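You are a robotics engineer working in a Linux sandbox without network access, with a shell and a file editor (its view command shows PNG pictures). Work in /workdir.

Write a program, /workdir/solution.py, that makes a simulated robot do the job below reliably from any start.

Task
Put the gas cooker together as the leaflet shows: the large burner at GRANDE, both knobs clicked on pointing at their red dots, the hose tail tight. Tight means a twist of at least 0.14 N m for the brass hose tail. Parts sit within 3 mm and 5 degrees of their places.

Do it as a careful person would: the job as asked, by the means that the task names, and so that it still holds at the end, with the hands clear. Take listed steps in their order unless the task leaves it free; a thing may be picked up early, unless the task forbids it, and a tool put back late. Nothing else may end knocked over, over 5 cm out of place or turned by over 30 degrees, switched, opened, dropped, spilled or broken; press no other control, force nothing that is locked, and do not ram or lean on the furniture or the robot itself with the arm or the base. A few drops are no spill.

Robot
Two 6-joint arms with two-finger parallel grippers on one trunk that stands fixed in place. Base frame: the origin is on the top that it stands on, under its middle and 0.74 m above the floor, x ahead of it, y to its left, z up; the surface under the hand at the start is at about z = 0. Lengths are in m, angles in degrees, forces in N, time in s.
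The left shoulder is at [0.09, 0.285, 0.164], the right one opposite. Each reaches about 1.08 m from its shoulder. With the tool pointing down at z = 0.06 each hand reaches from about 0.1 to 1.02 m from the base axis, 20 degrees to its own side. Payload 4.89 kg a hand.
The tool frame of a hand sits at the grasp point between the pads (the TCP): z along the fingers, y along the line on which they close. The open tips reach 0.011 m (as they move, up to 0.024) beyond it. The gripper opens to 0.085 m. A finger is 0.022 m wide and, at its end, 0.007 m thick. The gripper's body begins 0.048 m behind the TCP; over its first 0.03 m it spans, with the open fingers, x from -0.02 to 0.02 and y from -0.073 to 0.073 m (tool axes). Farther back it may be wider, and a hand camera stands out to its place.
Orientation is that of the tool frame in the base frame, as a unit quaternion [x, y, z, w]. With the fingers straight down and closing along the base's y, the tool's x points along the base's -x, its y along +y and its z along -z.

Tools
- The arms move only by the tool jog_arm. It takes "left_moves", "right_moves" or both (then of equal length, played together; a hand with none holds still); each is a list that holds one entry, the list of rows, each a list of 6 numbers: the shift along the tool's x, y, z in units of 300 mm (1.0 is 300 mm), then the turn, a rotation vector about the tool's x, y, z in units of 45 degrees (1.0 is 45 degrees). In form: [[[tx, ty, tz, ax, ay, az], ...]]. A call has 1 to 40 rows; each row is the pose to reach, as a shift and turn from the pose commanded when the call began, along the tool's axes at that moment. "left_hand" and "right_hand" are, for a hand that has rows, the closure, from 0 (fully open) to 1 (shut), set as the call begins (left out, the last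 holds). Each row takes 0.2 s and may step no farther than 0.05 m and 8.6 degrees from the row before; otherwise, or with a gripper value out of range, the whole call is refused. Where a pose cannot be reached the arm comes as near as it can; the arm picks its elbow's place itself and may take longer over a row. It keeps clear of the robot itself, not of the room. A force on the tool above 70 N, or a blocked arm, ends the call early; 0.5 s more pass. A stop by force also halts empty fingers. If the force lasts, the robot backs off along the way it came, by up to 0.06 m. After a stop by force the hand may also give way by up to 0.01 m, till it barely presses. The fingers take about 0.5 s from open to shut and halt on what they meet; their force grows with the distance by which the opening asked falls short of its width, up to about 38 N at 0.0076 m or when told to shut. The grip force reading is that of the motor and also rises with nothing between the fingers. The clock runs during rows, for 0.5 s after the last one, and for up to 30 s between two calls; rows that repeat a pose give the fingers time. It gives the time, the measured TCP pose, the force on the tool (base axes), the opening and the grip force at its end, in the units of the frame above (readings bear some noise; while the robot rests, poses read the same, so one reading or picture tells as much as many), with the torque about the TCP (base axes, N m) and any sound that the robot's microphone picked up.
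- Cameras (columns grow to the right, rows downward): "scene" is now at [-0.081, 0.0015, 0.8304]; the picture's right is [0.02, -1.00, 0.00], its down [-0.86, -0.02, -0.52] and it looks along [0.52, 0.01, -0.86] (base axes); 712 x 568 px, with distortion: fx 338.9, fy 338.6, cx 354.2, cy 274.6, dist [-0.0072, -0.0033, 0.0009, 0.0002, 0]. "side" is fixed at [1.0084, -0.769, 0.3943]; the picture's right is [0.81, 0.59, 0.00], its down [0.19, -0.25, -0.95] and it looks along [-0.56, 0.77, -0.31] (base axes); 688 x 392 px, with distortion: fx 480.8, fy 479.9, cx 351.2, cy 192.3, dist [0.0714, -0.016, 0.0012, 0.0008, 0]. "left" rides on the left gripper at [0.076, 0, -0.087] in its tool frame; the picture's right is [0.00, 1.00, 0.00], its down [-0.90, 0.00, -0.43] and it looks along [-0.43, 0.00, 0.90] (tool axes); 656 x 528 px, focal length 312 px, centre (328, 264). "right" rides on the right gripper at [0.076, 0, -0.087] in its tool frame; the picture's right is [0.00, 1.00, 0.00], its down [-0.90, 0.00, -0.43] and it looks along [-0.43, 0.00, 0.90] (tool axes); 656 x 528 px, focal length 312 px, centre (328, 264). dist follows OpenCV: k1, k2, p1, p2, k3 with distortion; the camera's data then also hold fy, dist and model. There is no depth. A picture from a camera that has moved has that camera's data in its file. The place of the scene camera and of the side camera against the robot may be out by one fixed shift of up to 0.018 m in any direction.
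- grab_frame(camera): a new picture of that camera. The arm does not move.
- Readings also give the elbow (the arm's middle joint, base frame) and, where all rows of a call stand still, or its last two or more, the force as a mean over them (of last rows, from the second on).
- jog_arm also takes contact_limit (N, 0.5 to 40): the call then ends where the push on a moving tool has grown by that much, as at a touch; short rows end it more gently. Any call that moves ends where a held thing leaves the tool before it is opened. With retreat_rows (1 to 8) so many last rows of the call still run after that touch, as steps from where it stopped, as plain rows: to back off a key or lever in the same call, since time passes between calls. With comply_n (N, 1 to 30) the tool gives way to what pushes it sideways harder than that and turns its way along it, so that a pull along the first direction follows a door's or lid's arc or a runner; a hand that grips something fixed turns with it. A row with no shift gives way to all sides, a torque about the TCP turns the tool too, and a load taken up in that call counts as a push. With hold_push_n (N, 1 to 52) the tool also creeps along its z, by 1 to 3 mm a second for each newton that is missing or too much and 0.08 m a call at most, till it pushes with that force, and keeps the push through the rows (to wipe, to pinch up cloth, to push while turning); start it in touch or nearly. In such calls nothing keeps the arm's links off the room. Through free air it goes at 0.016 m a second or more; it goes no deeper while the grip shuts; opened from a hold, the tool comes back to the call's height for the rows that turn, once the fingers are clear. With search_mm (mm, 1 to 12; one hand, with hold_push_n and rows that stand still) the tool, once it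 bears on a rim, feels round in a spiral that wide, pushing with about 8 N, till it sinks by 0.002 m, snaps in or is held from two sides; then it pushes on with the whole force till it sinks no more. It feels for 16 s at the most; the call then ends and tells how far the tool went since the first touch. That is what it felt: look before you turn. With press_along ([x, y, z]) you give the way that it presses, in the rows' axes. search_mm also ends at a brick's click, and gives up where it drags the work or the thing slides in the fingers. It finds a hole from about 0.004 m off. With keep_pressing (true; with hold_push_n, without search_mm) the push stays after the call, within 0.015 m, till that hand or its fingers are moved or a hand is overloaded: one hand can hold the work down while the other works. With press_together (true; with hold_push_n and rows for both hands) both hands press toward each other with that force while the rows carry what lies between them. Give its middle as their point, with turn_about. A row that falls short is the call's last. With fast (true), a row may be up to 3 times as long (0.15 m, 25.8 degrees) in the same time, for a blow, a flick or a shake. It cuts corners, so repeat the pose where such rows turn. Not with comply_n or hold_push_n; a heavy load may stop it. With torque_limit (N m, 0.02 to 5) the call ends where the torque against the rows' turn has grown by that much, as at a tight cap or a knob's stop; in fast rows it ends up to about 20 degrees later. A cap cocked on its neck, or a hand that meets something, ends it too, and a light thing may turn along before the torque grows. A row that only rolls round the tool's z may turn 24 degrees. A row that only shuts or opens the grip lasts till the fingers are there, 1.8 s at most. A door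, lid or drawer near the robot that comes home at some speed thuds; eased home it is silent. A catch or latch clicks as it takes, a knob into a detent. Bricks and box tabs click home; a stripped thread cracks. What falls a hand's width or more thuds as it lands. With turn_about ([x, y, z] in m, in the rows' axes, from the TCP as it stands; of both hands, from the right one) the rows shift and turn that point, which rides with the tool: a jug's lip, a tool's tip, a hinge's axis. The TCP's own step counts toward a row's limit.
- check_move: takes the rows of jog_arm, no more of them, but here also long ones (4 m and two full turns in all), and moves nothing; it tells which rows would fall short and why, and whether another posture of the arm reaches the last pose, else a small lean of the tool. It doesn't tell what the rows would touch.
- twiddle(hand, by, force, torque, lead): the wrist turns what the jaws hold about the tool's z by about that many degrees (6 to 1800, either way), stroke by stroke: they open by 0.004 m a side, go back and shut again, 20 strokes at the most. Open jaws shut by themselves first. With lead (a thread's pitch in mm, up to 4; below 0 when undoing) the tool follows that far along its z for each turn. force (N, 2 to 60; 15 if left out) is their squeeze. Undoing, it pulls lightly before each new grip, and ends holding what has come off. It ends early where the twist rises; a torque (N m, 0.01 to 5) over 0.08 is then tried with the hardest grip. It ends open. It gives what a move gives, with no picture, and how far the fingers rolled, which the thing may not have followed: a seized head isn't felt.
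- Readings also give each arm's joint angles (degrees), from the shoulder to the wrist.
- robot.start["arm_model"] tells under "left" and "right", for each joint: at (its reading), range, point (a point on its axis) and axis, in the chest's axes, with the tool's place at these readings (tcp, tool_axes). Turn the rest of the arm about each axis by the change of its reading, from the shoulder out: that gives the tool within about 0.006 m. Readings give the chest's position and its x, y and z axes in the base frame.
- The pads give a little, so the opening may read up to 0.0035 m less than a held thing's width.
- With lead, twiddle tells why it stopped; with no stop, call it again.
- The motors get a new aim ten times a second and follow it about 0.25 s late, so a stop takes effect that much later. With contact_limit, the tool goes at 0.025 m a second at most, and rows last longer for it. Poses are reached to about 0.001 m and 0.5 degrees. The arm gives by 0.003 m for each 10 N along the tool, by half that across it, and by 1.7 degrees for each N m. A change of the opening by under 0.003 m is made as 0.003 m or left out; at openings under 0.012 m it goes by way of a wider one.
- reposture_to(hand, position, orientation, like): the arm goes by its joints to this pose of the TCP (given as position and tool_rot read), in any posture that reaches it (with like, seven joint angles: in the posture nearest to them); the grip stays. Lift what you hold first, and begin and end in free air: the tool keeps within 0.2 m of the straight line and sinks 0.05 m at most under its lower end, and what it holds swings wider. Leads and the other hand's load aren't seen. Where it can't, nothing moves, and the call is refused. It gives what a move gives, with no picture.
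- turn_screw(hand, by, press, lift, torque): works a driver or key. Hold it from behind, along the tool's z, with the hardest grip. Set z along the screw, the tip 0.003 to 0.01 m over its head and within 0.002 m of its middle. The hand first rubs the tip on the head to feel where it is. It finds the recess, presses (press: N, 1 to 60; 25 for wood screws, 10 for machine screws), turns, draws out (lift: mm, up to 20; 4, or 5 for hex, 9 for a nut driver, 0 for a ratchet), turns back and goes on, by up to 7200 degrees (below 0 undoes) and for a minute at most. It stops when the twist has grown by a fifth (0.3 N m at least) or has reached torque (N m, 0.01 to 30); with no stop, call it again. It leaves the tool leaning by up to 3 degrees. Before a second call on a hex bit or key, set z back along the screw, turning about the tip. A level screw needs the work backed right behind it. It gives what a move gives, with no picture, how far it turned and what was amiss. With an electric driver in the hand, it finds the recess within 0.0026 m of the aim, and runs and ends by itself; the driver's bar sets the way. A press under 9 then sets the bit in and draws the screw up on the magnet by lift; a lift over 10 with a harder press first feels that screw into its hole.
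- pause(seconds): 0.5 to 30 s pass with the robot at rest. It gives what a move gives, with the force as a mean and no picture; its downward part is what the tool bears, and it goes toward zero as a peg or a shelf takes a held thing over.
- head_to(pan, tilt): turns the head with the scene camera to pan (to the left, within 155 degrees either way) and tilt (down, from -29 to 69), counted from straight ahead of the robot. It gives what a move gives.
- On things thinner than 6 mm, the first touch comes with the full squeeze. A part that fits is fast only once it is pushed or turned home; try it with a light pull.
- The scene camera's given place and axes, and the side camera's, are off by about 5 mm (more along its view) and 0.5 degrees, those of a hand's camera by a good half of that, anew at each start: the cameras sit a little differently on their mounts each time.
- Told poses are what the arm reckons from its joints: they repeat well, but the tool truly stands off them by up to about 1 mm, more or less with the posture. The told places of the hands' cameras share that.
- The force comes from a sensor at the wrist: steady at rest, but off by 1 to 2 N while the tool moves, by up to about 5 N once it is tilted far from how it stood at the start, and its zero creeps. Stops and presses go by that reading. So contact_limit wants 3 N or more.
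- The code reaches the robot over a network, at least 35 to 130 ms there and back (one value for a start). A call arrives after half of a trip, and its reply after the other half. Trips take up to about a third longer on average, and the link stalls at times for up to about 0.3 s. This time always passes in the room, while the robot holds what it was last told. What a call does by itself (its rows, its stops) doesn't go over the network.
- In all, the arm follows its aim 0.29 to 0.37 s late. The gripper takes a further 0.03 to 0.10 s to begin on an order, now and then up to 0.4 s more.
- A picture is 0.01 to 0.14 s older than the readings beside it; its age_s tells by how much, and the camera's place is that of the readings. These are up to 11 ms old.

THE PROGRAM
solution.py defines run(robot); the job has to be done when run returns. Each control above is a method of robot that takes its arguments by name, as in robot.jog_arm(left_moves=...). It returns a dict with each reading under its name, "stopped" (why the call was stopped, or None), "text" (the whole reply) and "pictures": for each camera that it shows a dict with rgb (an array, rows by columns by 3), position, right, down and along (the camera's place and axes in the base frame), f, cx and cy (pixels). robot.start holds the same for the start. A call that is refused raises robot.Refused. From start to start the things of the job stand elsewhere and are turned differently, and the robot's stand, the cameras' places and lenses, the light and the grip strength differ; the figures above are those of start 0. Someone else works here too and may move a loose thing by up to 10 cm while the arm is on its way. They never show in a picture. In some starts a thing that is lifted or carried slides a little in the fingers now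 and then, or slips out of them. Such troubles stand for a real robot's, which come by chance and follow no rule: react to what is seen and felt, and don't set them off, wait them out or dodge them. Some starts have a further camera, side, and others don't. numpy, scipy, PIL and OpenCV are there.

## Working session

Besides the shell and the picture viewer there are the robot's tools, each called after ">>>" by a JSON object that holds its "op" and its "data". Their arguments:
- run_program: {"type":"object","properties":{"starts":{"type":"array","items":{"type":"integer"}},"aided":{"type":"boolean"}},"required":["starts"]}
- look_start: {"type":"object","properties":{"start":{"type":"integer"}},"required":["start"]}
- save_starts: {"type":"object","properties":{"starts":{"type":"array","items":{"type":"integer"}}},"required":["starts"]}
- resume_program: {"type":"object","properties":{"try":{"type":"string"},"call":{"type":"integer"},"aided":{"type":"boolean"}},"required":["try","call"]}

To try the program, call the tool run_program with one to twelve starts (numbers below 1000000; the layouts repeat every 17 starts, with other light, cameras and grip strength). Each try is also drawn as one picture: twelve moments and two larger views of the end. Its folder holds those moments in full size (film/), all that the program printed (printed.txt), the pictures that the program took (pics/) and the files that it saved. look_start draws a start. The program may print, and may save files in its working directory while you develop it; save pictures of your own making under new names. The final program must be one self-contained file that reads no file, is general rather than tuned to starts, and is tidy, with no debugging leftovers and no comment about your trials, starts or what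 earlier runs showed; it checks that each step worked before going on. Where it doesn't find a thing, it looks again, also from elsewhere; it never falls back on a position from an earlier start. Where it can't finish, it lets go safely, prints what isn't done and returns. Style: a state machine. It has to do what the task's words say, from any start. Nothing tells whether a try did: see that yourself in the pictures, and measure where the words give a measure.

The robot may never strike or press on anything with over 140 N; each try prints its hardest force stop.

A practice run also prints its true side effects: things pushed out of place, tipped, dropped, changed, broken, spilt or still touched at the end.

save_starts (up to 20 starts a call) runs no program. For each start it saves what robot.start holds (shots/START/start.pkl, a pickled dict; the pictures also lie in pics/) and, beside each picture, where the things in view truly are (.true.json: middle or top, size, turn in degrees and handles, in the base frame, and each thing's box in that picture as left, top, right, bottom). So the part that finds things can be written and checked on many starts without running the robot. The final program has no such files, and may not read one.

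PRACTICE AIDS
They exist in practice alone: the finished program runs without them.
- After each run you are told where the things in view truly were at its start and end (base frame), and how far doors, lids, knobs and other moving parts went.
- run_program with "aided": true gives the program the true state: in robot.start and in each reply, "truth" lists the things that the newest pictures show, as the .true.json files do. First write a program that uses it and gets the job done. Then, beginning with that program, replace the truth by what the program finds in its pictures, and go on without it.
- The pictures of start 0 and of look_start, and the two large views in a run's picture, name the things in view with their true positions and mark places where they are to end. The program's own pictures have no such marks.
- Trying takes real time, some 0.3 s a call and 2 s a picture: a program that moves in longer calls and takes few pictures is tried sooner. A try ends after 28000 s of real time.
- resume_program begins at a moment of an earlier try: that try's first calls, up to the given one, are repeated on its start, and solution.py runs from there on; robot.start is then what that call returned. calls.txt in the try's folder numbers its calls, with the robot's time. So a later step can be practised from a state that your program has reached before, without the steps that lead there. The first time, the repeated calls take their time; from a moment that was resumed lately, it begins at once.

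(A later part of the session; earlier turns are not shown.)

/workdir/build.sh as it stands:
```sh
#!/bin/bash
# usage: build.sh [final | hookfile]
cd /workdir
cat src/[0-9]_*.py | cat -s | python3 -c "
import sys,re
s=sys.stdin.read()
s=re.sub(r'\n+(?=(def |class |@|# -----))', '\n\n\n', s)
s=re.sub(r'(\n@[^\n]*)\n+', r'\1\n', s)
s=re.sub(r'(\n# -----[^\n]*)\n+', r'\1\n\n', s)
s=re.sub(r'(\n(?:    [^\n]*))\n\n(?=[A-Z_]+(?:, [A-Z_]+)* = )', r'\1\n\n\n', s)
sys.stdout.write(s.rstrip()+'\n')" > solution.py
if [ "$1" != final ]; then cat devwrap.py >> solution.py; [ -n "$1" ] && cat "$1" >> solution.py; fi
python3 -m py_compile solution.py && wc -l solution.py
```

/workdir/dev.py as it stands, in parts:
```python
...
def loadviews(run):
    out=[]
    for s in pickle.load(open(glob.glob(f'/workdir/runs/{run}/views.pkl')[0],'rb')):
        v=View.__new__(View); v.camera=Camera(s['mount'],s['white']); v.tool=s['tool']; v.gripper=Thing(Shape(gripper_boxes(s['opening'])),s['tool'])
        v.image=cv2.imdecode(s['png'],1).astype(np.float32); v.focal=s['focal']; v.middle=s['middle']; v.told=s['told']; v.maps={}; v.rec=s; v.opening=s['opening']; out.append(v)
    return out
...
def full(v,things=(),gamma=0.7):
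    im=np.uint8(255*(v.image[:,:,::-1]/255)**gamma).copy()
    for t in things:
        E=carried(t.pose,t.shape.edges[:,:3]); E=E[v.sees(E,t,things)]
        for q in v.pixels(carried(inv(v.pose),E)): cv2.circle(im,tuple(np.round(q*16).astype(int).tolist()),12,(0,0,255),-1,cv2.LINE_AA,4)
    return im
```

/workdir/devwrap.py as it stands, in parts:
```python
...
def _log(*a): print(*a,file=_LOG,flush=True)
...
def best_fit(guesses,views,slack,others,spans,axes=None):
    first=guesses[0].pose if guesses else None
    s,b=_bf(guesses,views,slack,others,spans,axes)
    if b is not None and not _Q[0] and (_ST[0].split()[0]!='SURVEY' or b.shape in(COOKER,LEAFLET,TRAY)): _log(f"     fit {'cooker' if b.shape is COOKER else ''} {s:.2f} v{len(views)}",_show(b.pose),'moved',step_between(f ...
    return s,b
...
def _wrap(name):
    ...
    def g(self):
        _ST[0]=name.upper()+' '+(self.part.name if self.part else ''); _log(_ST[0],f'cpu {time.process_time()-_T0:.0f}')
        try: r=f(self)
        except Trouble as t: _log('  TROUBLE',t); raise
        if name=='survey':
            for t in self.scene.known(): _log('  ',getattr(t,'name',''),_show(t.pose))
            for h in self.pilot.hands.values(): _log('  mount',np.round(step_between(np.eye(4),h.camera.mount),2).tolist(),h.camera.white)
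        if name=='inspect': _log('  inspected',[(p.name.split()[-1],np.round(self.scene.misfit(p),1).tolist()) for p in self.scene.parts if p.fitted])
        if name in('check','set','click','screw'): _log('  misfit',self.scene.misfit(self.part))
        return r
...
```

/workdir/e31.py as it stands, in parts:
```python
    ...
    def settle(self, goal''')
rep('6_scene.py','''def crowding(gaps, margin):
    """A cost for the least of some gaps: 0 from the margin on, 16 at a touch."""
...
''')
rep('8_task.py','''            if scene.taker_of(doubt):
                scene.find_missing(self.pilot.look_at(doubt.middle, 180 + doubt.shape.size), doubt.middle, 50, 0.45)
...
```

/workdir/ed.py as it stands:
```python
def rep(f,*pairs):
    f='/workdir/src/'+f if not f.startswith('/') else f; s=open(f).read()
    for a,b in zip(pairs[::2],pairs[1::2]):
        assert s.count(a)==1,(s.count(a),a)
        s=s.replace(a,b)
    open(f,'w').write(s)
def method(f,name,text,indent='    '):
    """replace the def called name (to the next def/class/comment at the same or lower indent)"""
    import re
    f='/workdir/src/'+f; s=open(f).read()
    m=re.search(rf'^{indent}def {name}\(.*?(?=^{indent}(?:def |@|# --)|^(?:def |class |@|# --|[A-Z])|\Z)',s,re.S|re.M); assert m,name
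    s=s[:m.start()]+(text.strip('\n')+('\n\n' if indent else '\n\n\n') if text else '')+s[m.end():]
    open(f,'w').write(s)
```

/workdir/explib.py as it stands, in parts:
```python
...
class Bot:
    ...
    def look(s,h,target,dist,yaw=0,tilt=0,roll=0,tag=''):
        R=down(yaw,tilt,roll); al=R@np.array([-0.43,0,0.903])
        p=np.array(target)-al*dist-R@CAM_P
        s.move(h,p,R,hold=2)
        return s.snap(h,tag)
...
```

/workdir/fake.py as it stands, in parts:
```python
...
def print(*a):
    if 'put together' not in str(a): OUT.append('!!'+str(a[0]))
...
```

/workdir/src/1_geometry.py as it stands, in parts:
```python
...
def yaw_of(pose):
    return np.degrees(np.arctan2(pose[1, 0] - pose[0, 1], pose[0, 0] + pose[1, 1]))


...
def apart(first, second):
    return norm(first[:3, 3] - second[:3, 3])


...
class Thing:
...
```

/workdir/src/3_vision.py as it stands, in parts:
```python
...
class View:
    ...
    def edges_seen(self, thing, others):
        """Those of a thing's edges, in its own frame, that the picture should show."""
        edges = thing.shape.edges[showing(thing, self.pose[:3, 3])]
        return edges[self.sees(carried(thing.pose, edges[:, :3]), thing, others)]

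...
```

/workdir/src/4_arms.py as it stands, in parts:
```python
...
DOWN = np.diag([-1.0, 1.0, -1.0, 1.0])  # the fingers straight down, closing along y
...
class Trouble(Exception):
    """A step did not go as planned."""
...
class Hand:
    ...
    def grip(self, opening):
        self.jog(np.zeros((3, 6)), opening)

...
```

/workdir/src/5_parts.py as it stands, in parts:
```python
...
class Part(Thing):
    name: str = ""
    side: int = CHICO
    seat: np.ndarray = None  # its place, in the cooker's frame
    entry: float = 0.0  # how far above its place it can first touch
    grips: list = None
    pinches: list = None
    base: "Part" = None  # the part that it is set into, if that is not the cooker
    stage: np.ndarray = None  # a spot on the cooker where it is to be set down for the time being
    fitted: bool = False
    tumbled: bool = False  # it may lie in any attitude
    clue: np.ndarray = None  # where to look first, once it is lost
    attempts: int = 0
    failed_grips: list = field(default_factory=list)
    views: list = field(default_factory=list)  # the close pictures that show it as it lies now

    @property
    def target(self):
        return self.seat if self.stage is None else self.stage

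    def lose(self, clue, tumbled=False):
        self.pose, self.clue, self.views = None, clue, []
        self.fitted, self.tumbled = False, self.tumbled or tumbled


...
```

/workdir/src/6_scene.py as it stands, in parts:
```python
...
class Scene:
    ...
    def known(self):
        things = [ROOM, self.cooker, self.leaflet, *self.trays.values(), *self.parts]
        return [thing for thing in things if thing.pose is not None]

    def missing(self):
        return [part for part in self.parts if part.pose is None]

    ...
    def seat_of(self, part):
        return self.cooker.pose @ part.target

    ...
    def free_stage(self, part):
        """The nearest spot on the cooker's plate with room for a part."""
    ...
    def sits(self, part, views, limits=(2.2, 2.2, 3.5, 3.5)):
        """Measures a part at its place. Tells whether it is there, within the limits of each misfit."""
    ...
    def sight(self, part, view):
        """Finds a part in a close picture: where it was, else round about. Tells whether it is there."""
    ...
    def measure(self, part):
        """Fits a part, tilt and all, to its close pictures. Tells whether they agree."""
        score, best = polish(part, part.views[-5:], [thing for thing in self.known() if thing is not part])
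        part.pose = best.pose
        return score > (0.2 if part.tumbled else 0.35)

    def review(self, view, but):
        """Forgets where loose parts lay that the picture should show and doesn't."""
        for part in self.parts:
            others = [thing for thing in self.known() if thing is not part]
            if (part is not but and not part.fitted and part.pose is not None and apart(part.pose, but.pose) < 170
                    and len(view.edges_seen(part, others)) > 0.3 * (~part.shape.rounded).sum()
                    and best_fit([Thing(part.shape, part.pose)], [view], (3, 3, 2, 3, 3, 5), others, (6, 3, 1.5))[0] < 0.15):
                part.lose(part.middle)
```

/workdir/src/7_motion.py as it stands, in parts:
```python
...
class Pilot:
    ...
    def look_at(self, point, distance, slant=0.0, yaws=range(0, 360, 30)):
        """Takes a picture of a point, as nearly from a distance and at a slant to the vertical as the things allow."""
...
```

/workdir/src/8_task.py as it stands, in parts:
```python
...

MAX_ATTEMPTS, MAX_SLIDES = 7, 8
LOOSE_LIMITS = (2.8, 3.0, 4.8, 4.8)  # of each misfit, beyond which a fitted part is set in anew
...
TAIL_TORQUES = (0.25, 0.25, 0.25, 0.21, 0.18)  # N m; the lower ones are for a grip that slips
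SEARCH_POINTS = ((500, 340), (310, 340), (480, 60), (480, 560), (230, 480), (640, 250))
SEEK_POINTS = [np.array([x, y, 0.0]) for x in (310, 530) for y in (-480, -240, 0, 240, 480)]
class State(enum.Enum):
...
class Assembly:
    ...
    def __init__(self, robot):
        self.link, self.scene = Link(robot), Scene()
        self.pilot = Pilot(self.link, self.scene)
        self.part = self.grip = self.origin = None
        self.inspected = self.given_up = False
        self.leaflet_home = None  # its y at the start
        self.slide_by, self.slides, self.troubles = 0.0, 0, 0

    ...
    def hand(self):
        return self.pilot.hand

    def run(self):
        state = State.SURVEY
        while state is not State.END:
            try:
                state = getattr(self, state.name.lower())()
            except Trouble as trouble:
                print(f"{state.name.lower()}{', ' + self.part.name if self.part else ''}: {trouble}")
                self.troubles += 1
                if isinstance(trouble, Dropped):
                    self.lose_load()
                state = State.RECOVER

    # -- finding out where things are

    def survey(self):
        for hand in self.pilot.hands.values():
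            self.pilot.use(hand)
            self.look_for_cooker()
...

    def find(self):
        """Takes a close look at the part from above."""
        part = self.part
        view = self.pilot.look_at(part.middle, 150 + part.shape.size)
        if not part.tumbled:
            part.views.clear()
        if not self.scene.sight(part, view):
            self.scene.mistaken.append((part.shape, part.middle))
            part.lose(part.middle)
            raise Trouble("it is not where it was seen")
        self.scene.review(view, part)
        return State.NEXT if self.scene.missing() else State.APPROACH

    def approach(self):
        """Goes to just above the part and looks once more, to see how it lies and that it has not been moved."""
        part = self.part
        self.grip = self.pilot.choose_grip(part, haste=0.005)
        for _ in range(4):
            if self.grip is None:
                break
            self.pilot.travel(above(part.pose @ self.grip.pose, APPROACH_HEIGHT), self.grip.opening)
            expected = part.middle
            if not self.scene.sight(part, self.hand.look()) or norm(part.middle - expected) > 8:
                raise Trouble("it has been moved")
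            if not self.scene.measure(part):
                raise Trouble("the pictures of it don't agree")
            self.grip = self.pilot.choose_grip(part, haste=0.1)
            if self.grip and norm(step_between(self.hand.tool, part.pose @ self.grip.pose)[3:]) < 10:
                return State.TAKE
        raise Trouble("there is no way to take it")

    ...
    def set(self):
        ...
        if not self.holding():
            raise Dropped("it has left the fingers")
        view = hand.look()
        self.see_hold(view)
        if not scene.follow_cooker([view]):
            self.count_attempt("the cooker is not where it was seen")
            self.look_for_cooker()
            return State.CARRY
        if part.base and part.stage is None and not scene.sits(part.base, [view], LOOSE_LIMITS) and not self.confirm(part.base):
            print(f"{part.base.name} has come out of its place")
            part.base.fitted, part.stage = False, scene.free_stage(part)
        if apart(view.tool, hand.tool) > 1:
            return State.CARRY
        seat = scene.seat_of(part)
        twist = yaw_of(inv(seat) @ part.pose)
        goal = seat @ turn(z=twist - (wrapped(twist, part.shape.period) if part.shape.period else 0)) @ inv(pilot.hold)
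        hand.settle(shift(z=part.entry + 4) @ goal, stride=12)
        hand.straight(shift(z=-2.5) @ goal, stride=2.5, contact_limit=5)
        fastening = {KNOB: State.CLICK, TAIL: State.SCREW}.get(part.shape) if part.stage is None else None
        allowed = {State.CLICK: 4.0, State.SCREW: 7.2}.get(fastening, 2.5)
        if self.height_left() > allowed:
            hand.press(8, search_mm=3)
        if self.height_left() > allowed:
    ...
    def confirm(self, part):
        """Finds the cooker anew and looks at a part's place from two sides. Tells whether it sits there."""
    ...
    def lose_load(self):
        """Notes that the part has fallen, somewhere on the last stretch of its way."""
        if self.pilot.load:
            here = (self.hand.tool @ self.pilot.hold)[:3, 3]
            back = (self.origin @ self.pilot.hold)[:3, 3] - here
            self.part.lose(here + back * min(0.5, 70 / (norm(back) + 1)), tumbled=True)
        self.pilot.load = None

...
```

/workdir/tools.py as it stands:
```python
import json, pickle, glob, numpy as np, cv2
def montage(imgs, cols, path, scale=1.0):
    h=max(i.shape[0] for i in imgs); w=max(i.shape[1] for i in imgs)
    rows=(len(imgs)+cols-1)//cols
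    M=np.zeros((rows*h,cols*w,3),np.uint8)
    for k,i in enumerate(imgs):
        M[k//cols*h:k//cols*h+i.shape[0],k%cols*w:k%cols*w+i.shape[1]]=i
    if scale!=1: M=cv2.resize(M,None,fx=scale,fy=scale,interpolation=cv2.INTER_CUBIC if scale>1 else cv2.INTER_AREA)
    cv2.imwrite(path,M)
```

```bash
cd /workdir; for f in runs/02[57]_start*/log.txt; do [ $(stat -c %s $f) -lt 1000000 ] && { grep -B1 -A2 "^SCREW" $f | grep -v "^SCREW" | sed -e "s/.*twi [lr] n0 //" | cut -c1-330 | tr '\n' ' '; echo; }; done | cut -c1-420 | head -8;  for f in runs/02[0-7]_start*/log.txt; do grep -h " twi " $f | grep -o "rolled[^,;]*" ; done | sort | uniq -c | sort -k3 | head -40; sed -n 286,302p runs/027_start116/log.txt | cut -c1-160; sed -n 615,640p runs/027_start110/log.txt | cut -c1-160
```

```text
  misfit [0.1 5.6 0.4 0. ] {'by': 1800, 'lead': 1.25, 'torque': 0.25} [376.6 155.8  96.4] F [0.3, 0.8, -0.3] Tz -0.01 w 33.9 pan 21.0 j7 -151.8 ['fingers rolled: 1060.0', 'strokes: 7'] {'by': 1800, 'lead': 1.25, 'torque': 0.25} [376.2 155.8  94.7] F [0.0, 0.2, 0.0] Tz -0.01 w 33.6 pan 21.2 j7 -3.4 ['fingers rolled: 387.0', 'strokes: 6', 'stopped: the twist at the wrist rose to the torque asked for'] 
  misfit [0.5 5.6 0.2 0. ] {'by': 1800, 'lead': 1.25, 'torque': 0.25} [357.7 131.5  97.5] F [-0.6, -0.2, -0.1] Tz -0.01 w 34.8 pan 24.9 j7 -151.9 ['fingers rolled: 1050.0', 'strokes: 7'] {'by': 1800, 'lead': 1.25, 'torque': 0.25} [358.1 131.1  96. ] F [-1.0, -0.3, 0.3] Tz -0.02 w 35.2 pan 25.0 j7 -17.9 ['fingers rolled: 389.0', 'strokes: 6', 'stopped: the twist at the wrist rose to the torque asked for'] 
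  misfit [0.1 5.4 0.2 0. ] {'by': 1800, 'lead': 1.25, 'torque': 0.25} [376.6  98.9  95.9] F [-0.1, 0.0, 0.2] Tz 0.0 w 34.8 pan 28.3 j7 -148.1 ['fingers rolled: 1050.0', 'strokes: 7'] {'by': 1800, 'lead': 1.25, 'torque': 0.25} [376.9  99.2  93.4] F [-0.5, 0.2, 0.1] Tz 0.0 w 34.8 pan 28.4 j7 -4.9 ['fingers rolled: 432.0', 'strokes: 5', 'stopped: the twist at the wrist rose to the torque asked for'] 
  misfit [0.1 5.2 0.3 0. ] {'by': 1800, 'lead': 1.25, 'torque': 0.25} [383.9  87.6  96.4] F [-0.3, 0.1, 0.6] Tz 0.01 w 34.8 pan 29.0 j7 -151.2 ['fingers rolled: 1050.0', 'strokes: 7'] {'by': 1800, 'lead': 1.25, 'torque': 0.25} [383.7  87.2  94.4] F [-0.5, 0.0, 0.8] Tz 0.0 w 34.4 pan 29.1 j7 -11.7 ['fingers rolled: 380.0', 'strokes: 5', 'stopped: the twist at the wrist rose to the torque asked for'] 
  misfit [0.2 5.5 0.1 0. ] {'by': 1800, 'lead': 1.25, 'torque': 0.25} [346.   85.5  95.9] F [-0.2, 0.0, 0.7] Tz -0.02 w 34.3 pan 32.1 j7 -146.2 ['fingers rolled: 1050.0', 'strokes: 7'] {'by': 1800, 'lead': 1.25, 'torque': 0.25} [346.4  85.4  93.8] F [0.5, 0.2, 0.4] Tz -0.03 w 34.0 pan 32.1 j7 -7.3 ['fingers rolled: 383.0', 'strokes: 5', 'stopped: the twist at the wrist rose to the torque asked for'] 
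  misfit [0.3 4.9 0.3 0. ] {'by': 1800, 'lead': 1.25, 'torque': 0.25} [ 583.2 -152.4   98.3] F [0.1, -0.4, -0.1] Tz 0.02 w 34.7 pan 37.4 j7 -147.9 ['fingers rolled: 1060.0', 'strokes: 7'] {'by': 1800, 'lead': 1.25, 'torque': 0.25} [ 584.4 -152.7   97.1] F [0.0, -0.6, -0.2] Tz 0.03 w 35.3 pan 37.4 j7 -4.0 ['fingers rolled: 367.0', 'strokes: 5', 'stopped: the twist at the wrist rose to the torque asked for'] 
  misfit [0.2 5.3 0.2 0. ] {'by': 1800, 'lead': 1.25, 'torque': 0.25} [630.3  44.   97. ] F [0.7, 0.3, 0.3] Tz 0.02 w 34.8 pan 22.3 j7 -154.0 ['fingers rolled: 1050.0', 'strokes: 7'] {'by': 1800, 'lead': 1.25, 'torque': 0.25} [630.7  43.6  95.3] F [0.7, 0.3, 0.7] Tz 0.02 w 35.2 pan 22.4 j7 -24.4 ['fingers rolled: 383.0', 'strokes: 5', 'stopped: the twist at the wrist rose to the torque asked for'] 
  misfit [0.5 5.6 0.3 0. ] {'by': 1800, 'lead': 1.25, 'torque': 0.25} [355.7 112.3  97.7] F [0.0, -0.4, -0.2] Tz 0.01 w 34.8 pan 27.8 j7 -155.9 ['fingers rolled: 1050.0', 'strokes: 7'] {'by': 1800, 'lead': 1.25, 'torque': 0.25} [355.9 111.9  96.2] F [-0.1, -0.4, -0.3] Tz 0.0 w 35.1 pan 27.7 j7 -30.0 ['fingers rolled: 381.0', 'strokes: 5', 'stopped: the twist at the wrist rose to the torque asked for'] 
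      1 rolled: 1000.0'
      2 rolled: 1040.0'
     23 rolled: 1050.0'
      3 rolled: 1060.0'
      1 rolled: 1080.0'
      1 rolled: 319.0'
      1 rolled: 367.0'
      1 rolled: 379.0'
      1 rolled: 380.0'
      2 rolled: 381.0'
      2 rolled: 382.0'
      4 rolled: 383.0'
      3 rolled: 385.0'
      2 rolled: 386.0'
      2 rolled: 387.0'
      3 rolled: 388.0'
      1 rolled: 389.0'
      1 rolled: 394.0'
      1 rolled: 432.0'
      1 rolled: 433.0'
      1 rolled: 464.0'
      1 rolled: 485.0'
      2 rolled: 486.0'
      1 rolled: 487.0'
      1 rolled: 541.0'
      1 rolled: 980.0'
      1 rolled: 990.0'
     fit  0.84 v1 (362.4,226.2,2.4) y-0.0 t1.3 moved [ 0.4  0.9  0.2  0.3  0.7 -0. ]
     fit  0.71 v1 (405.6,345.1,3.5) y90.0 t0.1 moved [ 0.1 -1.   1.6 -0.5 -0.2  0.2]
     fit  0.40 v1 (605.6,220.6,3.7) y107.3 t1.1 moved [ 0.2 -1.   0.7  0.2 -0.1 -1. ]
APPROACH the small flame ring cpu 41
     grip  risk 0.0 slant 1 own 0.0 lean 0 yaw 45 open 56 cpu 0.2
   #137 t266 jog l n7 {'left_hand': 0.34} [443.1 226.5  76.6] F [0.2, 0.7, 0.3] Tz 0.01 w 56.4 pan 8.9 j7 53.8 
   #138 look 38
      sight 1.0 (522.7,277.8,1.8) y-0.0 t0.9
  TROUBLE it has been moved
RECOVER the small flame ring cpu 41
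   #139 t269 jog l n7  [443.1 226.2 121.2] F [0.1, 0.9, -0.1] Tz -0.02 w 56.4 pan 8.9 j7 53.7 
NEXT the small flame ring cpu 41
FIND the small flame ring cpu 41
   #140 t270 jog l n5 {'left_hand': 0.0} [551.1 328.8  84.5] F [-0.5, 0.3, 0.7] Tz 0.04 w 85.2 pan -9.3 j7 50.4 
   #141 look 39
      sight 1.0 (520.9,276.9,1.8) y0.0 t0.5
     fit  0.65 v1 (405.9,344.9,3.8) y89.8 t0.3 moved [ 0.  -1.3  1.9 -0.6  0.1  0. ]
     fit  0.76 v1 (611.3,-64.0,67.8) y93.9 t0.5 moved [ 0.3 -0.1  0.2  0.4 -0.6 -0.5]
  misfit [ 0.3 -0.2  0.5 -0.6]
NEXT the large burner's knob cpu 158
   #302 t603 jog r n16 {'right_hand': 0.0} [ 330.3 -250.2  599.8] F [-0.2, -0.5, 0.2] Tz -0.01 w 85.2 pan 7.1 j7 7.1 
FIND the small burner's knob cpu 158
   #303 t607 jog l n17 {'left_hand': 0.0} [661.9 220.6  89.9] F [-0.1, 0.4, 0.7] Tz 0.02 w 84.7 pan 5.7 j7 5.6 
   #304 look 83
      sight 0.0 (605.0,220.0,2.7) y108.3 t0.6
  TROUBLE it is not where it was seen
RECOVER the small burner's knob cpu 159
   #305 t610 jog l n7  [662.5 220.6 135.1] F [-0.1, 0.1, 0.1] Tz -0.02 w 85.2 pan 5.7 j7 5.6 
NEXT the small burner's knob cpu 159
   #306 t612 jog l n7 {'left_hand': 0.0} [557.9 339.9 300. ] F [0.2, 0.1, 0.3] Tz -0.02 w 85.2 pan -5.7 j7 -5.6 
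   #307 look 84
     fit  0.36 v1 (537.1,51.9,67.4) y-20.6 t0.6 moved [-0.1  3.1  0.4 -0.2  0.6  1.6]
     fit  0.17 v1 (645.7,201.7,3.3) y-41.1 t2.0 moved [-2.9  0.9  0.3 -1.5  1.2  7. ]
     fit  0.28 v1 (542.7,64.0,67.0) y2.5 t0.7 moved [ 0.7  0.   0.   0.5 -0.5  2.5]
     fit  0.37 v1 (456.2,48.1,67.4) y-143.5 t0.8 moved [ 2.  -0.5  0.4  0.6  0.4 -4.4]
   #308 t616 jog l n10 {'left_hand': 0.0} [507.1  18.4 185. ] F [-0.2, 0.9, 0.4] Tz 0.02 w 84.7 pan 29.2 j7 -0.6 
   #309 look 85
     fit  0.23 v1 (476.3,14.2,67.1) y64.9 t1.4 moved [-1.   4.8  0.1  0.2  1.4 -0.1]
     fit  0.19 v1 (451.1,33.5,66.8) y23.7 t1.1 moved [-0.2 -0.6 -0.2 -1.1 -0.3 -2.3]
     fit  0.14 v1 (443.1,55.1,67.0) y-163.9 t0.6 moved [ 1.2 -3.4  0.  -0.6 -0.1  1.2]
     fit  0.17 v1 (501.8,28.3,67.0) y113.2 t1.6 moved [ 1.6 -3.9 -0.  -0.1 -1.6 -3.7]
   #310 t620 jog l n14 {'left_hand': 0.0} [330.1 252.1 599.8] F [-0.1, 0.2, -0.2] Tz -0.02 w 85.2 pan 6.8 j7 6.7 
   #311 t623 jog r n11 {'right_hand': 0.0} [ 559.  -341.9  300.8] F [-0.5, -0.3, 0.9] Tz 0.01 w 85.2 pan -6.0 j7 -5.9 
```

```bash
cd /workdir; sed -n 640,720p runs/027_start110/log.txt | grep -v "fit  0.[0-3]" | cut -c1-140 | head -40; for f in runs/02[457]_start*/log.txt; do [ $(stat -c %s $f) -lt 1000000 ] && grep -c "^[A-Z]* .*cpu" $f; done | tr '\n' ' '; sed -n 1,30p src/1_geometry.py
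```

```text
   #311 t623 jog r n11 {'right_hand': 0.0} [ 559.  -341.9  300.8] F [-0.5, -0.3, 0.9] Tz 0.01 w 85.2 pan -6.0 j7 -5.9 
   #312 look 86
     fit  0.77 v1 (610.8,-62.5,66.8) y92.9 t0.4 moved [ 1.5  0.2 -0.2 -0.3  0.1  1.9]
   #313 t627 jog r n9 {'right_hand': 0.0} [599.6 -71.  183.8] F [-0.6, -0.5, 0.5] Tz 0.0 w 85.2 pan 21.5 j7 -8.3 
   #314 look 87
   #315 t631 jog r n11 {'right_hand': 0.0} [ 367.7 -340.1  300.8] F [0.1, 0.0, 0.4] Tz 0.01 w 85.2 pan -8.9 j7 -8.8 
   #316 look 88
   #317 t635 jog r n9 {'right_hand': 0.0} [ 330.4 -249.   599.8] F [0.1, -0.8, 0.3] Tz 0.0 w 85.2 pan 7.5 j7 7.5 
   #318 t637 jog l n9 {'left_hand': 0.0} [367.1 340.6 300.3] F [-0.2, 0.4, 0.7] Tz 0.02 w 84.7 pan -8.9 j7 -8.8 
   #319 look 89
   #320 t641 jog l n9 {'left_hand': 0.0} [471.1  65.1 305.7] F [-0.6, 0.5, 0.5] Tz 0.0 w 84.7 pan 26.5 j7 -3.3 
   #321 look 90
     fit  0.72 v1 (611.2,-63.7,67.0) y95.7 t0.2 moved [-0.7 -2.2  0.  -0.1 -0.1  4.7]
   #322 t645 jog l n10 {'left_hand': 0.0} [329.3 251.1 599.5] F [-0.4, 0.1, -0.1] Tz -0.02 w 85.2 pan 7.1 j7 7.0 
   #323 t648 jog r n11 {'right_hand': 0.0} [538.4 -60.9 299.2] F [-0.3, -0.6, 0.6] Tz -0.01 w 85.2 pan 22.2 j7 21.7 
   #324 look 91
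     fit  0.74 v1 (610.8,-64.2,67.2) y93.5 t0.3 moved [-1.1  1.2  0.2  0.3 -0.1  2.5]
   #325 t653 jog r n14 {'right_hand': 0.0} [ 527.6 -589.6  301. ] F [0.1, 0.0, 0.7] Tz 0.01 w 85.2 pan -35.0 j7 -4.7 
   #326 t654 jog r n2  [ 529.7 -588.8  299.9] F [-0.6, 0.0, 1.0] Tz -0.01 w 85.2 pan -34.8 j7 -4.5 
   #327 look 92
   #328 t658 jog r n13 {'right_hand': 0.0} [ 328.8 -251.5  600.7] F [-0.2, -0.6, 0.1] Tz 0.0 w 85.2 pan 7.0 j7 7.1 
   #329 t661 jog l n13 {'left_hand': 0.0} [529.7 590.5 301.4] F [-1.0, -0.2, 1.1] Tz 0.0 w 85.2 pan -34.9 j7 -4.8 
   #330 look 93
   #331 t664 jog l n8 {'left_hand': 0.0} [279.7 508.2 299.3] F [0.0, 0.4, 0.8] Tz 0.0 w 84.7 pan -51.3 j7 -21.0 
   #332 look 94
   #333 t668 jog l n11 {'left_hand': 0.0} [330.  250.6 601.2] F [-0.3, 0.5, 0.2] Tz -0.01 w 84.7 pan 7.3 j7 7.4 
   #334 t671 jog r n10 {'right_hand': 0.0} [ 280.2 -450.   300.4] F [0.0, 0.2, 0.8] Tz 0.01 w 85.2 pan -32.7 j7 -62.6 
   #335 look 95
   #336 t676 jog r n13 {'right_hand': 0.0} [ 669.7 -200.5  298.7] F [-0.1, -0.7, 0.0] Tz -0.01 w 85.2 pan 11.0 j7 -48.3 
   #337 look 96
     fit  0.54 v1 (609.5,-63.0,66.4) y95.0 t0.9 moved [ 1.1  3.4 -0.6  0.8  0.3  4.1]
   #338 t680 jog r n12 {'right_hand': 0.0} [ 329.4 -249.9  600.1] F [0.4, -0.4, 0.8] Tz 0.0 w 85.2 pan 7.4 j7 7.5 
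   #339 t683 jog l n14 {'left_hand': 0.0} [698.3 249.6 299.4] F [-0.5, 0.5, 0.9] Tz 0.0 w 84.7 pan 3.0 j7 3.0 
   #340 look 97
     fit  0.43 v1 (641.0,197.2,2.6) y132.8 t2.2 moved [-2.   0.4 -0.4  0.9  2.   2.8]
   #341 t687 jog l n6 {'left_hand': 0.0} [698.6 197.4 119.8] F [-0.5, 0.7, 1.1] Tz 0.01 w 84.7 pan 7.3 j7 7.2 
   #342 look 98
235 200 167 184 146 140 153 146 146 145 162 146 141 143 156 152 161 181 139 154 142 150 140 141 156 """Put the two-burner gas cooker together in the order of its leaflet.

Lengths are in mm and angles in degrees, except where they pass to or from the robot.
A pose is a 4 x 4 matrix. A part's own frame has z along its axis and its origin at its foot.
"""
import contextlib
import enum
import functools
import itertools
from dataclasses import dataclass, field

import cv2
import numpy as np
from numpy.linalg import inv, norm
from scipy.spatial.distance import cdist
from scipy.spatial.transform import Rotation


# ---------------------------------------------------------------- poses and solids

def shift(x=0.0, y=0.0, z=0.0):
    pose = np.eye(4)
    pose[:3, 3] = x, y, z
    return pose


def turn(x=0.0, y=0.0, z=0.0):
    """A turn by the rotation vector (x, y, z)."""
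    pose = np.eye(4)
    pose[:3, :3] = cv2.Rodrigues(np.radians([x, y, z]))[0]
```

```bash
cd /workdir; ls -la runs/027_start110/; awk 'NR>715' runs/027_start110/log.txt | grep -n "^[A-Z]\|sight\|find_tumbled\|TROUBLE\|measure" | head -30; cat > t44.py <<'E'
from dev import *
V=loadviews('027_start110')
cv2.imwrite('view/a.png',np.hstack([full(V[83]),full(V[98])]))
E
python3 t44.py
```

```text
total 61368
drwxr-xr-x   4 agent agent     4096 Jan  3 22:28 .
drwxr-xr-x 100 agent agent     4096 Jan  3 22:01 ..
-rw-r--r--   1 agent agent     9020 Jan  1  1970 calls.txt
drwxr-xr-x   2 agent agent     4096 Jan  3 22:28 film
-rw-r--r--   1 agent agent  1474239 Jan  1  1970 film.png
-rw-r--r--   1 agent agent    68826 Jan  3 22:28 log.txt
drwxr-xr-x   2 agent agent    12288 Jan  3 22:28 pics
-rw-r--r--   1 agent agent      350 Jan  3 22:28 printed.txt
-rw-r--r--   1 agent agent   100261 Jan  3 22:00 solution.py
-rw-r--r--   1 agent agent 61148249 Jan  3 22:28 views.pkl
9:SEEK the small burner's knob cpu 176
16:      find_tumbled 1.0 (630.7,209.7,22.9) y-60.8 t116.6
23:      find_tumbled 1.0 (631.3,209.7,22.2) y-68.3 t118.0
24:NEXT the small burner's knob cpu 235
25:FIND the small burner's knob cpu 235
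28:      sight 1.0 (631.3,209.7,22.1) y-68.5 t118.0
30:NEXT the small burner's knob cpu 239
35:FIND the small burner's knob cpu 240
38:      sight 1.0 (631.3,209.8,22.2) y-68.1 t118.0
40:APPROACH the small burner's knob cpu 245
45:      sight 1.0 (631.3,209.8,22.0) y-116.5 t117.9
46:      measure 1.0 (631.3,209.8,21.9) y-115.3 t117.9
48:TAKE the small burner's knob cpu 272
53:TURN the small burner's knob cpu 272
60:NEXT the small burner's knob cpu 273
61:SEEK the small burner's knob cpu 273
68:      find_tumbled 1.0 (613.7,478.8,0.6) y56.8 t0.4
75:      find_tumbled 1.0 (613.8,478.8,0.3) y56.6 t0.8
76:NEXT the small burner's knob cpu 322
77:FIND the small burner's knob cpu 322
80:      sight 1.0 (613.8,478.9,0.2) y56.5 t0.8
81:APPROACH the small burner's knob cpu 325
85:      sight 1.0 (613.8,478.9,0.2) y56.4 t0.7
86:      measure 1.0 (613.8,478.9,0.2) y56.4 t0.7
88:TAKE the small burner's knob cpu 331
93:CARRY the small burner's knob cpu 331
96:SET the small burner's knob cpu 331
104:CLICK the small burner's knob cpu 331
107:RELEASE the small burner's knob cpu 331
110:CHECK the small burner's knob cpu 331
```

View /workdir/view/a.png

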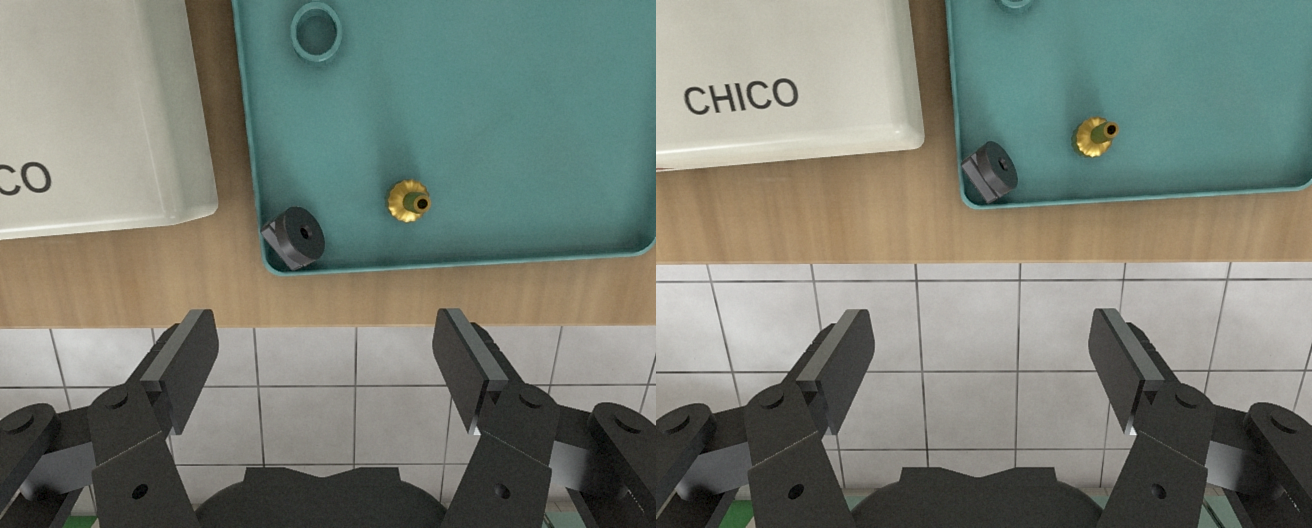

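```bash
cd /workdir; cat > e33.py <<'E'
from ed import *
rep('5_parts.py',"""    clue: np.ndarray = None""","""    doubted: bool = False  # a passing look has missed it once, as happens in glare
    clue: np.ndarray = None""")
method('6_scene.py','review','''
    def review(self, view, but):
        """Forgets where loose parts lay that the picture should show and doesn't; each of them only once."""
        for part in self.parts:
            if part is but or part.fitted or part.doubted or part.pose is None or apart(part.pose, but.pose) > 170:
                continue
            others = [thing for thing in self.known() if thing is not part]
            if len(view.edges_seen(part, others)) > 0.3 * (~part.shape.rounded).sum():
                score, _ = best_fit([Thing(part.shape, part.pose)], [view], (3, 3, 2, 3, 3, 5), others, (6, 3, 1.5))
                if score < 0.15:
                    part.doubted = True
                    part.lose(part.middle)
''')
rep('8_task.py',"MAX_ATTEMPTS, MAX_SLIDES = 7, 8","MAX_ATTEMPTS, MAX_SLIDES, MAX_STEPS = 7, 8, 500",
"self.inspected = self.given_up = False","self.inspected = self.given_up = self.base_confirmed = False")
method('8_task.py','run','''
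    def run(self):
        state, steps = State.SURVEY, 0
        while state is not State.END:
            steps += 1
            self.given_up |= steps > MAX_STEPS
            if steps > MAX_STEPS + 30:
                state = State.LEAVE
            try:
                state = getattr(self, state.name.lower())()
            except FAULTS as trouble:
                print(f"{state.name.lower()}{', ' + self.part.name if self.part else ''}: {trouble}")
                self.troubles += 1
                if isinstance(trouble, Dropped):
                    self.lose_load()
                state = State.RECOVER
''')
rep('8_task.py',"""SEARCH_POINTS =""","""FAULTS = (Trouble, ArithmeticError, LookupError, TypeError, ValueError)  # an odd picture can upset a computation
SEARCH_POINTS =""",
"""            except Trouble as trouble:
                print(f"while leaving""","""            except FAULTS as trouble:
                print(f"while leaving""")
method('8_task.py','find','''
    def find(self):
        """Takes a close look at the part from above and, if that doesn't show it, from the other side."""
        part, yaws = self.part, range(0, 360, 30)
        if not part.tumbled:
            part.views.clear()
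        for distance, slant in ((150, 0), (190, 20)):
            view = self.pilot.look_at(part.middle, distance + part.shape.size, slant, yaws)
            if self.scene.sight(part, view):
                self.scene.review(view, part)
                return State.NEXT if self.scene.missing() else State.APPROACH
            yaws = yaw_of(view.tool @ DOWN) + np.arange(90, 271, 30)
            part.views.pop()
        self.scene.mistaken.append((part.shape, part.middle))
        part.lose(part.middle)
        raise Trouble("it is not where it was seen")
''')
rep('8_task.py',"""            if not self.scene.sight(part, self.hand.look()) or norm(part.middle - expected) > 8:
                raise Trouble("it has been moved")
            if not self.scene.measure(part):
                raise Trouble("the pictures of it don't agree")
""","""            part.failed_grips.append(part.pose @ self.grip.pose)
            if not self.scene.sight(part, self.hand.look()) or norm(part.middle - expected) > 8:
                raise Trouble("it has been moved")
            if not self.scene.measure(part):
                raise Trouble("the pictures of it don't agree")
            part.failed_grips.pop()
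""",
"""        if part.base and part.stage is None and not scene.sits(part.base, [view], LOOSE_LIMITS) and not self.confirm(part.base):
            print(f"{part.base.name} has come out of its place")
            part.base.fitted, part.stage = False, scene.free_stage(part)
        if apart(view.tool, hand.tool) > 1:
            return State.CARRY
        seat = scene.seat_of(part)
""","""        if part.base and part.stage is None and not (self.base_confirmed or scene.sits(part.base, [view], LOOSE_LIMITS)):
            self.base_confirmed = self.confirm(part.base)
            if not self.base_confirmed:
                print(f"{part.base.name} has come out of its place")
                part.base.fitted, part.stage = False, scene.free_stage(part)
            return State.CARRY
        seat, self.base_confirmed = scene.seat_of(part), False
""")
rep('/workdir/devwrap.py',"""        except Trouble as t: _log('  TROUBLE',t); raise
""","""        except Trouble as t: _log('  TROUBLE',t); raise
        except Exception:
            import traceback; _log('  TROUBLE BUG',traceback.format_exc()); raise
""")
E
python3 e33.py && ./build.sh && cat fakeall.sh && sed -n 1,200p fake.py | head -80
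```

```text
2003 solution.py
(python3 fake.py 0 1 2 3 4 5 6 7 8 > /tmp/a.txt 2>&1 & python3 fake.py 9 10 11 12 13 14 15 16 > /tmp/b.txt 2>&1; wait); cut -c1-600 /tmp/a.txt /tmp/b.txt
"""kinematic dry run with perfect perception"""
exec(open('t11.py').read().split("if __name__")[0])
class Fake:
    class Refused(Exception): pass
    def __init__(s): s.start=dict(r.start); s.rd=dict(r.start); s.a=None; s.rows=0
    def jog_arm(s,**k):
        h='left' if 'left_moves' in k else 'right'; rows=np.array(k[h+'_moves'][0])*[300,300,300,45,45,45]; T=toolpose(s.rd,h)
        prev=T
        for row in rows:
            P=T@step(row); d=step_between(prev,P); prev=P
            assert norm(d[:3])<50 and norm(d[3:])<8.6,d
        s.rows+=len(rows)
        s.rd=dict(s.rd); s.rd[h+'_position']=P[:3,3]/1000; s.rd[h+'_tool_rot']=Rotation.from_matrix(P[:3,:3]).as_quat()
        if h+'_hand' in k:
            w=(1-k[h+'_hand'])*85
            if w<1: w=s.a.grip.width if s.a.grip else 3
            s.rd[h+'_width']=w/1000
        s.rd[h+'_force']=[0,0,0]; s.rd['stopped']=None; s.rd['text']='heard snap'; return s.rd
    def twiddle(s,**k): s.rd=dict(s.rd,text='rose to the torque asked for'); return s.rd
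class V:
    def __init__(s,t): s.tool=t
Hand.look=lambda s:V(s.tool)
for n in('find_cooker','find_leaflet','follow_cooker','sight','measure','review','find_tray'): setattr(Scene,n,lambda s,*a,**k:1)
def _sits(s,p,*a):
    p.pose=s.seat_of(p)@turn(z=0); return True
Scene.sits=_sits; Scene.sort_pairs=lambda s:0
Assembly.see_hold=lambda s,v:setattr(s.part,'pose',s.hand.tool@s.pilot.hold)
refine=lambda *a,**k:0; match=lambda *a,**k:1
OUT=[]
_tr=Pilot.travel; _ch=cheapest; LAST=[None]
def cheapest(o,f,limit=np.inf):
    LAST[0]=_ch(o,f,limit); return LAST[0]
def tr(s,goal,opening=None):
    import inspect
    try: _tr(s,goal,opening)
    finally:
        c,w=LAST[0]
        if c>5 or (w and norm(w[1])): OUT.append(f"{ST[0]}:{s.hand.name[0]}{c:.0f}h{w and w[0]}"+(f"b{np.abs(w[1]).argmax()}:{w[1].sum():.0f}" if w and norm(w[1]) else ''))
Pilot.travel=tr
ST=['']
def _wrap(name):
    f=getattr(Assembly,name)
    def g(self):
        ST[0]=name[:4]+(self.part.name.split()[-1][:3] if self.part else '')
        if name=='slide': OUT.append(f'SLIDE{self.slide_by:.0f}')
        if name=='take' and self.part.stage is not None: OUT.append('STAGE'+self.part.name.split()[-1])
        if name=='take':
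            c=self.pilot.taking_risk(self.part,self.grip,0,99)
            if c+self.grip.cost>4: OUT.append(f'G{self.grip.cost:.0f}+{c:.0f}'+self.part.name.split()[-1])
        if name=='release':
            c=self.pilot.risk(self.hand.tool,self.grip.width+10,self.part); c2=self.pilot.risk(shift(z=45)@self.hand.tool,85,self.part)
            if c+c2>2: OUT.append(f'R{c:.0f}+{c2:.0f}'+self.part.name.split()[-1])
        return f(self)
    setattr(Assembly,name,g)
for _s in State:
    if _s is not State.END: _wrap(_s.name.lower())
import builtins
def print(*a):
    if 'put together' not in str(a): OUT.append('!!'+str(a[0]))
import dev; dev.cheapest=cheapest; dev.refine=refine; dev.match=match; dev.print=print
for k in map(int,sys.argv[1:]):
    t0=time.time(); OUT.clear(); f=Fake(); b=setup(k); a=Assembly(f); f.a=a; a.scene=a.pilot.scene=b.scene
    for h in a.pilot.hands.values(): f.rd[h.name+'_position']=h.rest[:3,3]/1000; f.rd[h.name+'_tool_rot']=[0,1,0,0]
    a.link.reading=f.rd; a.run()
    builtins.print(k,' '.join(OUT),'| rows',f.rows,'cpu',round(time.time()-t0),flush=True)
```

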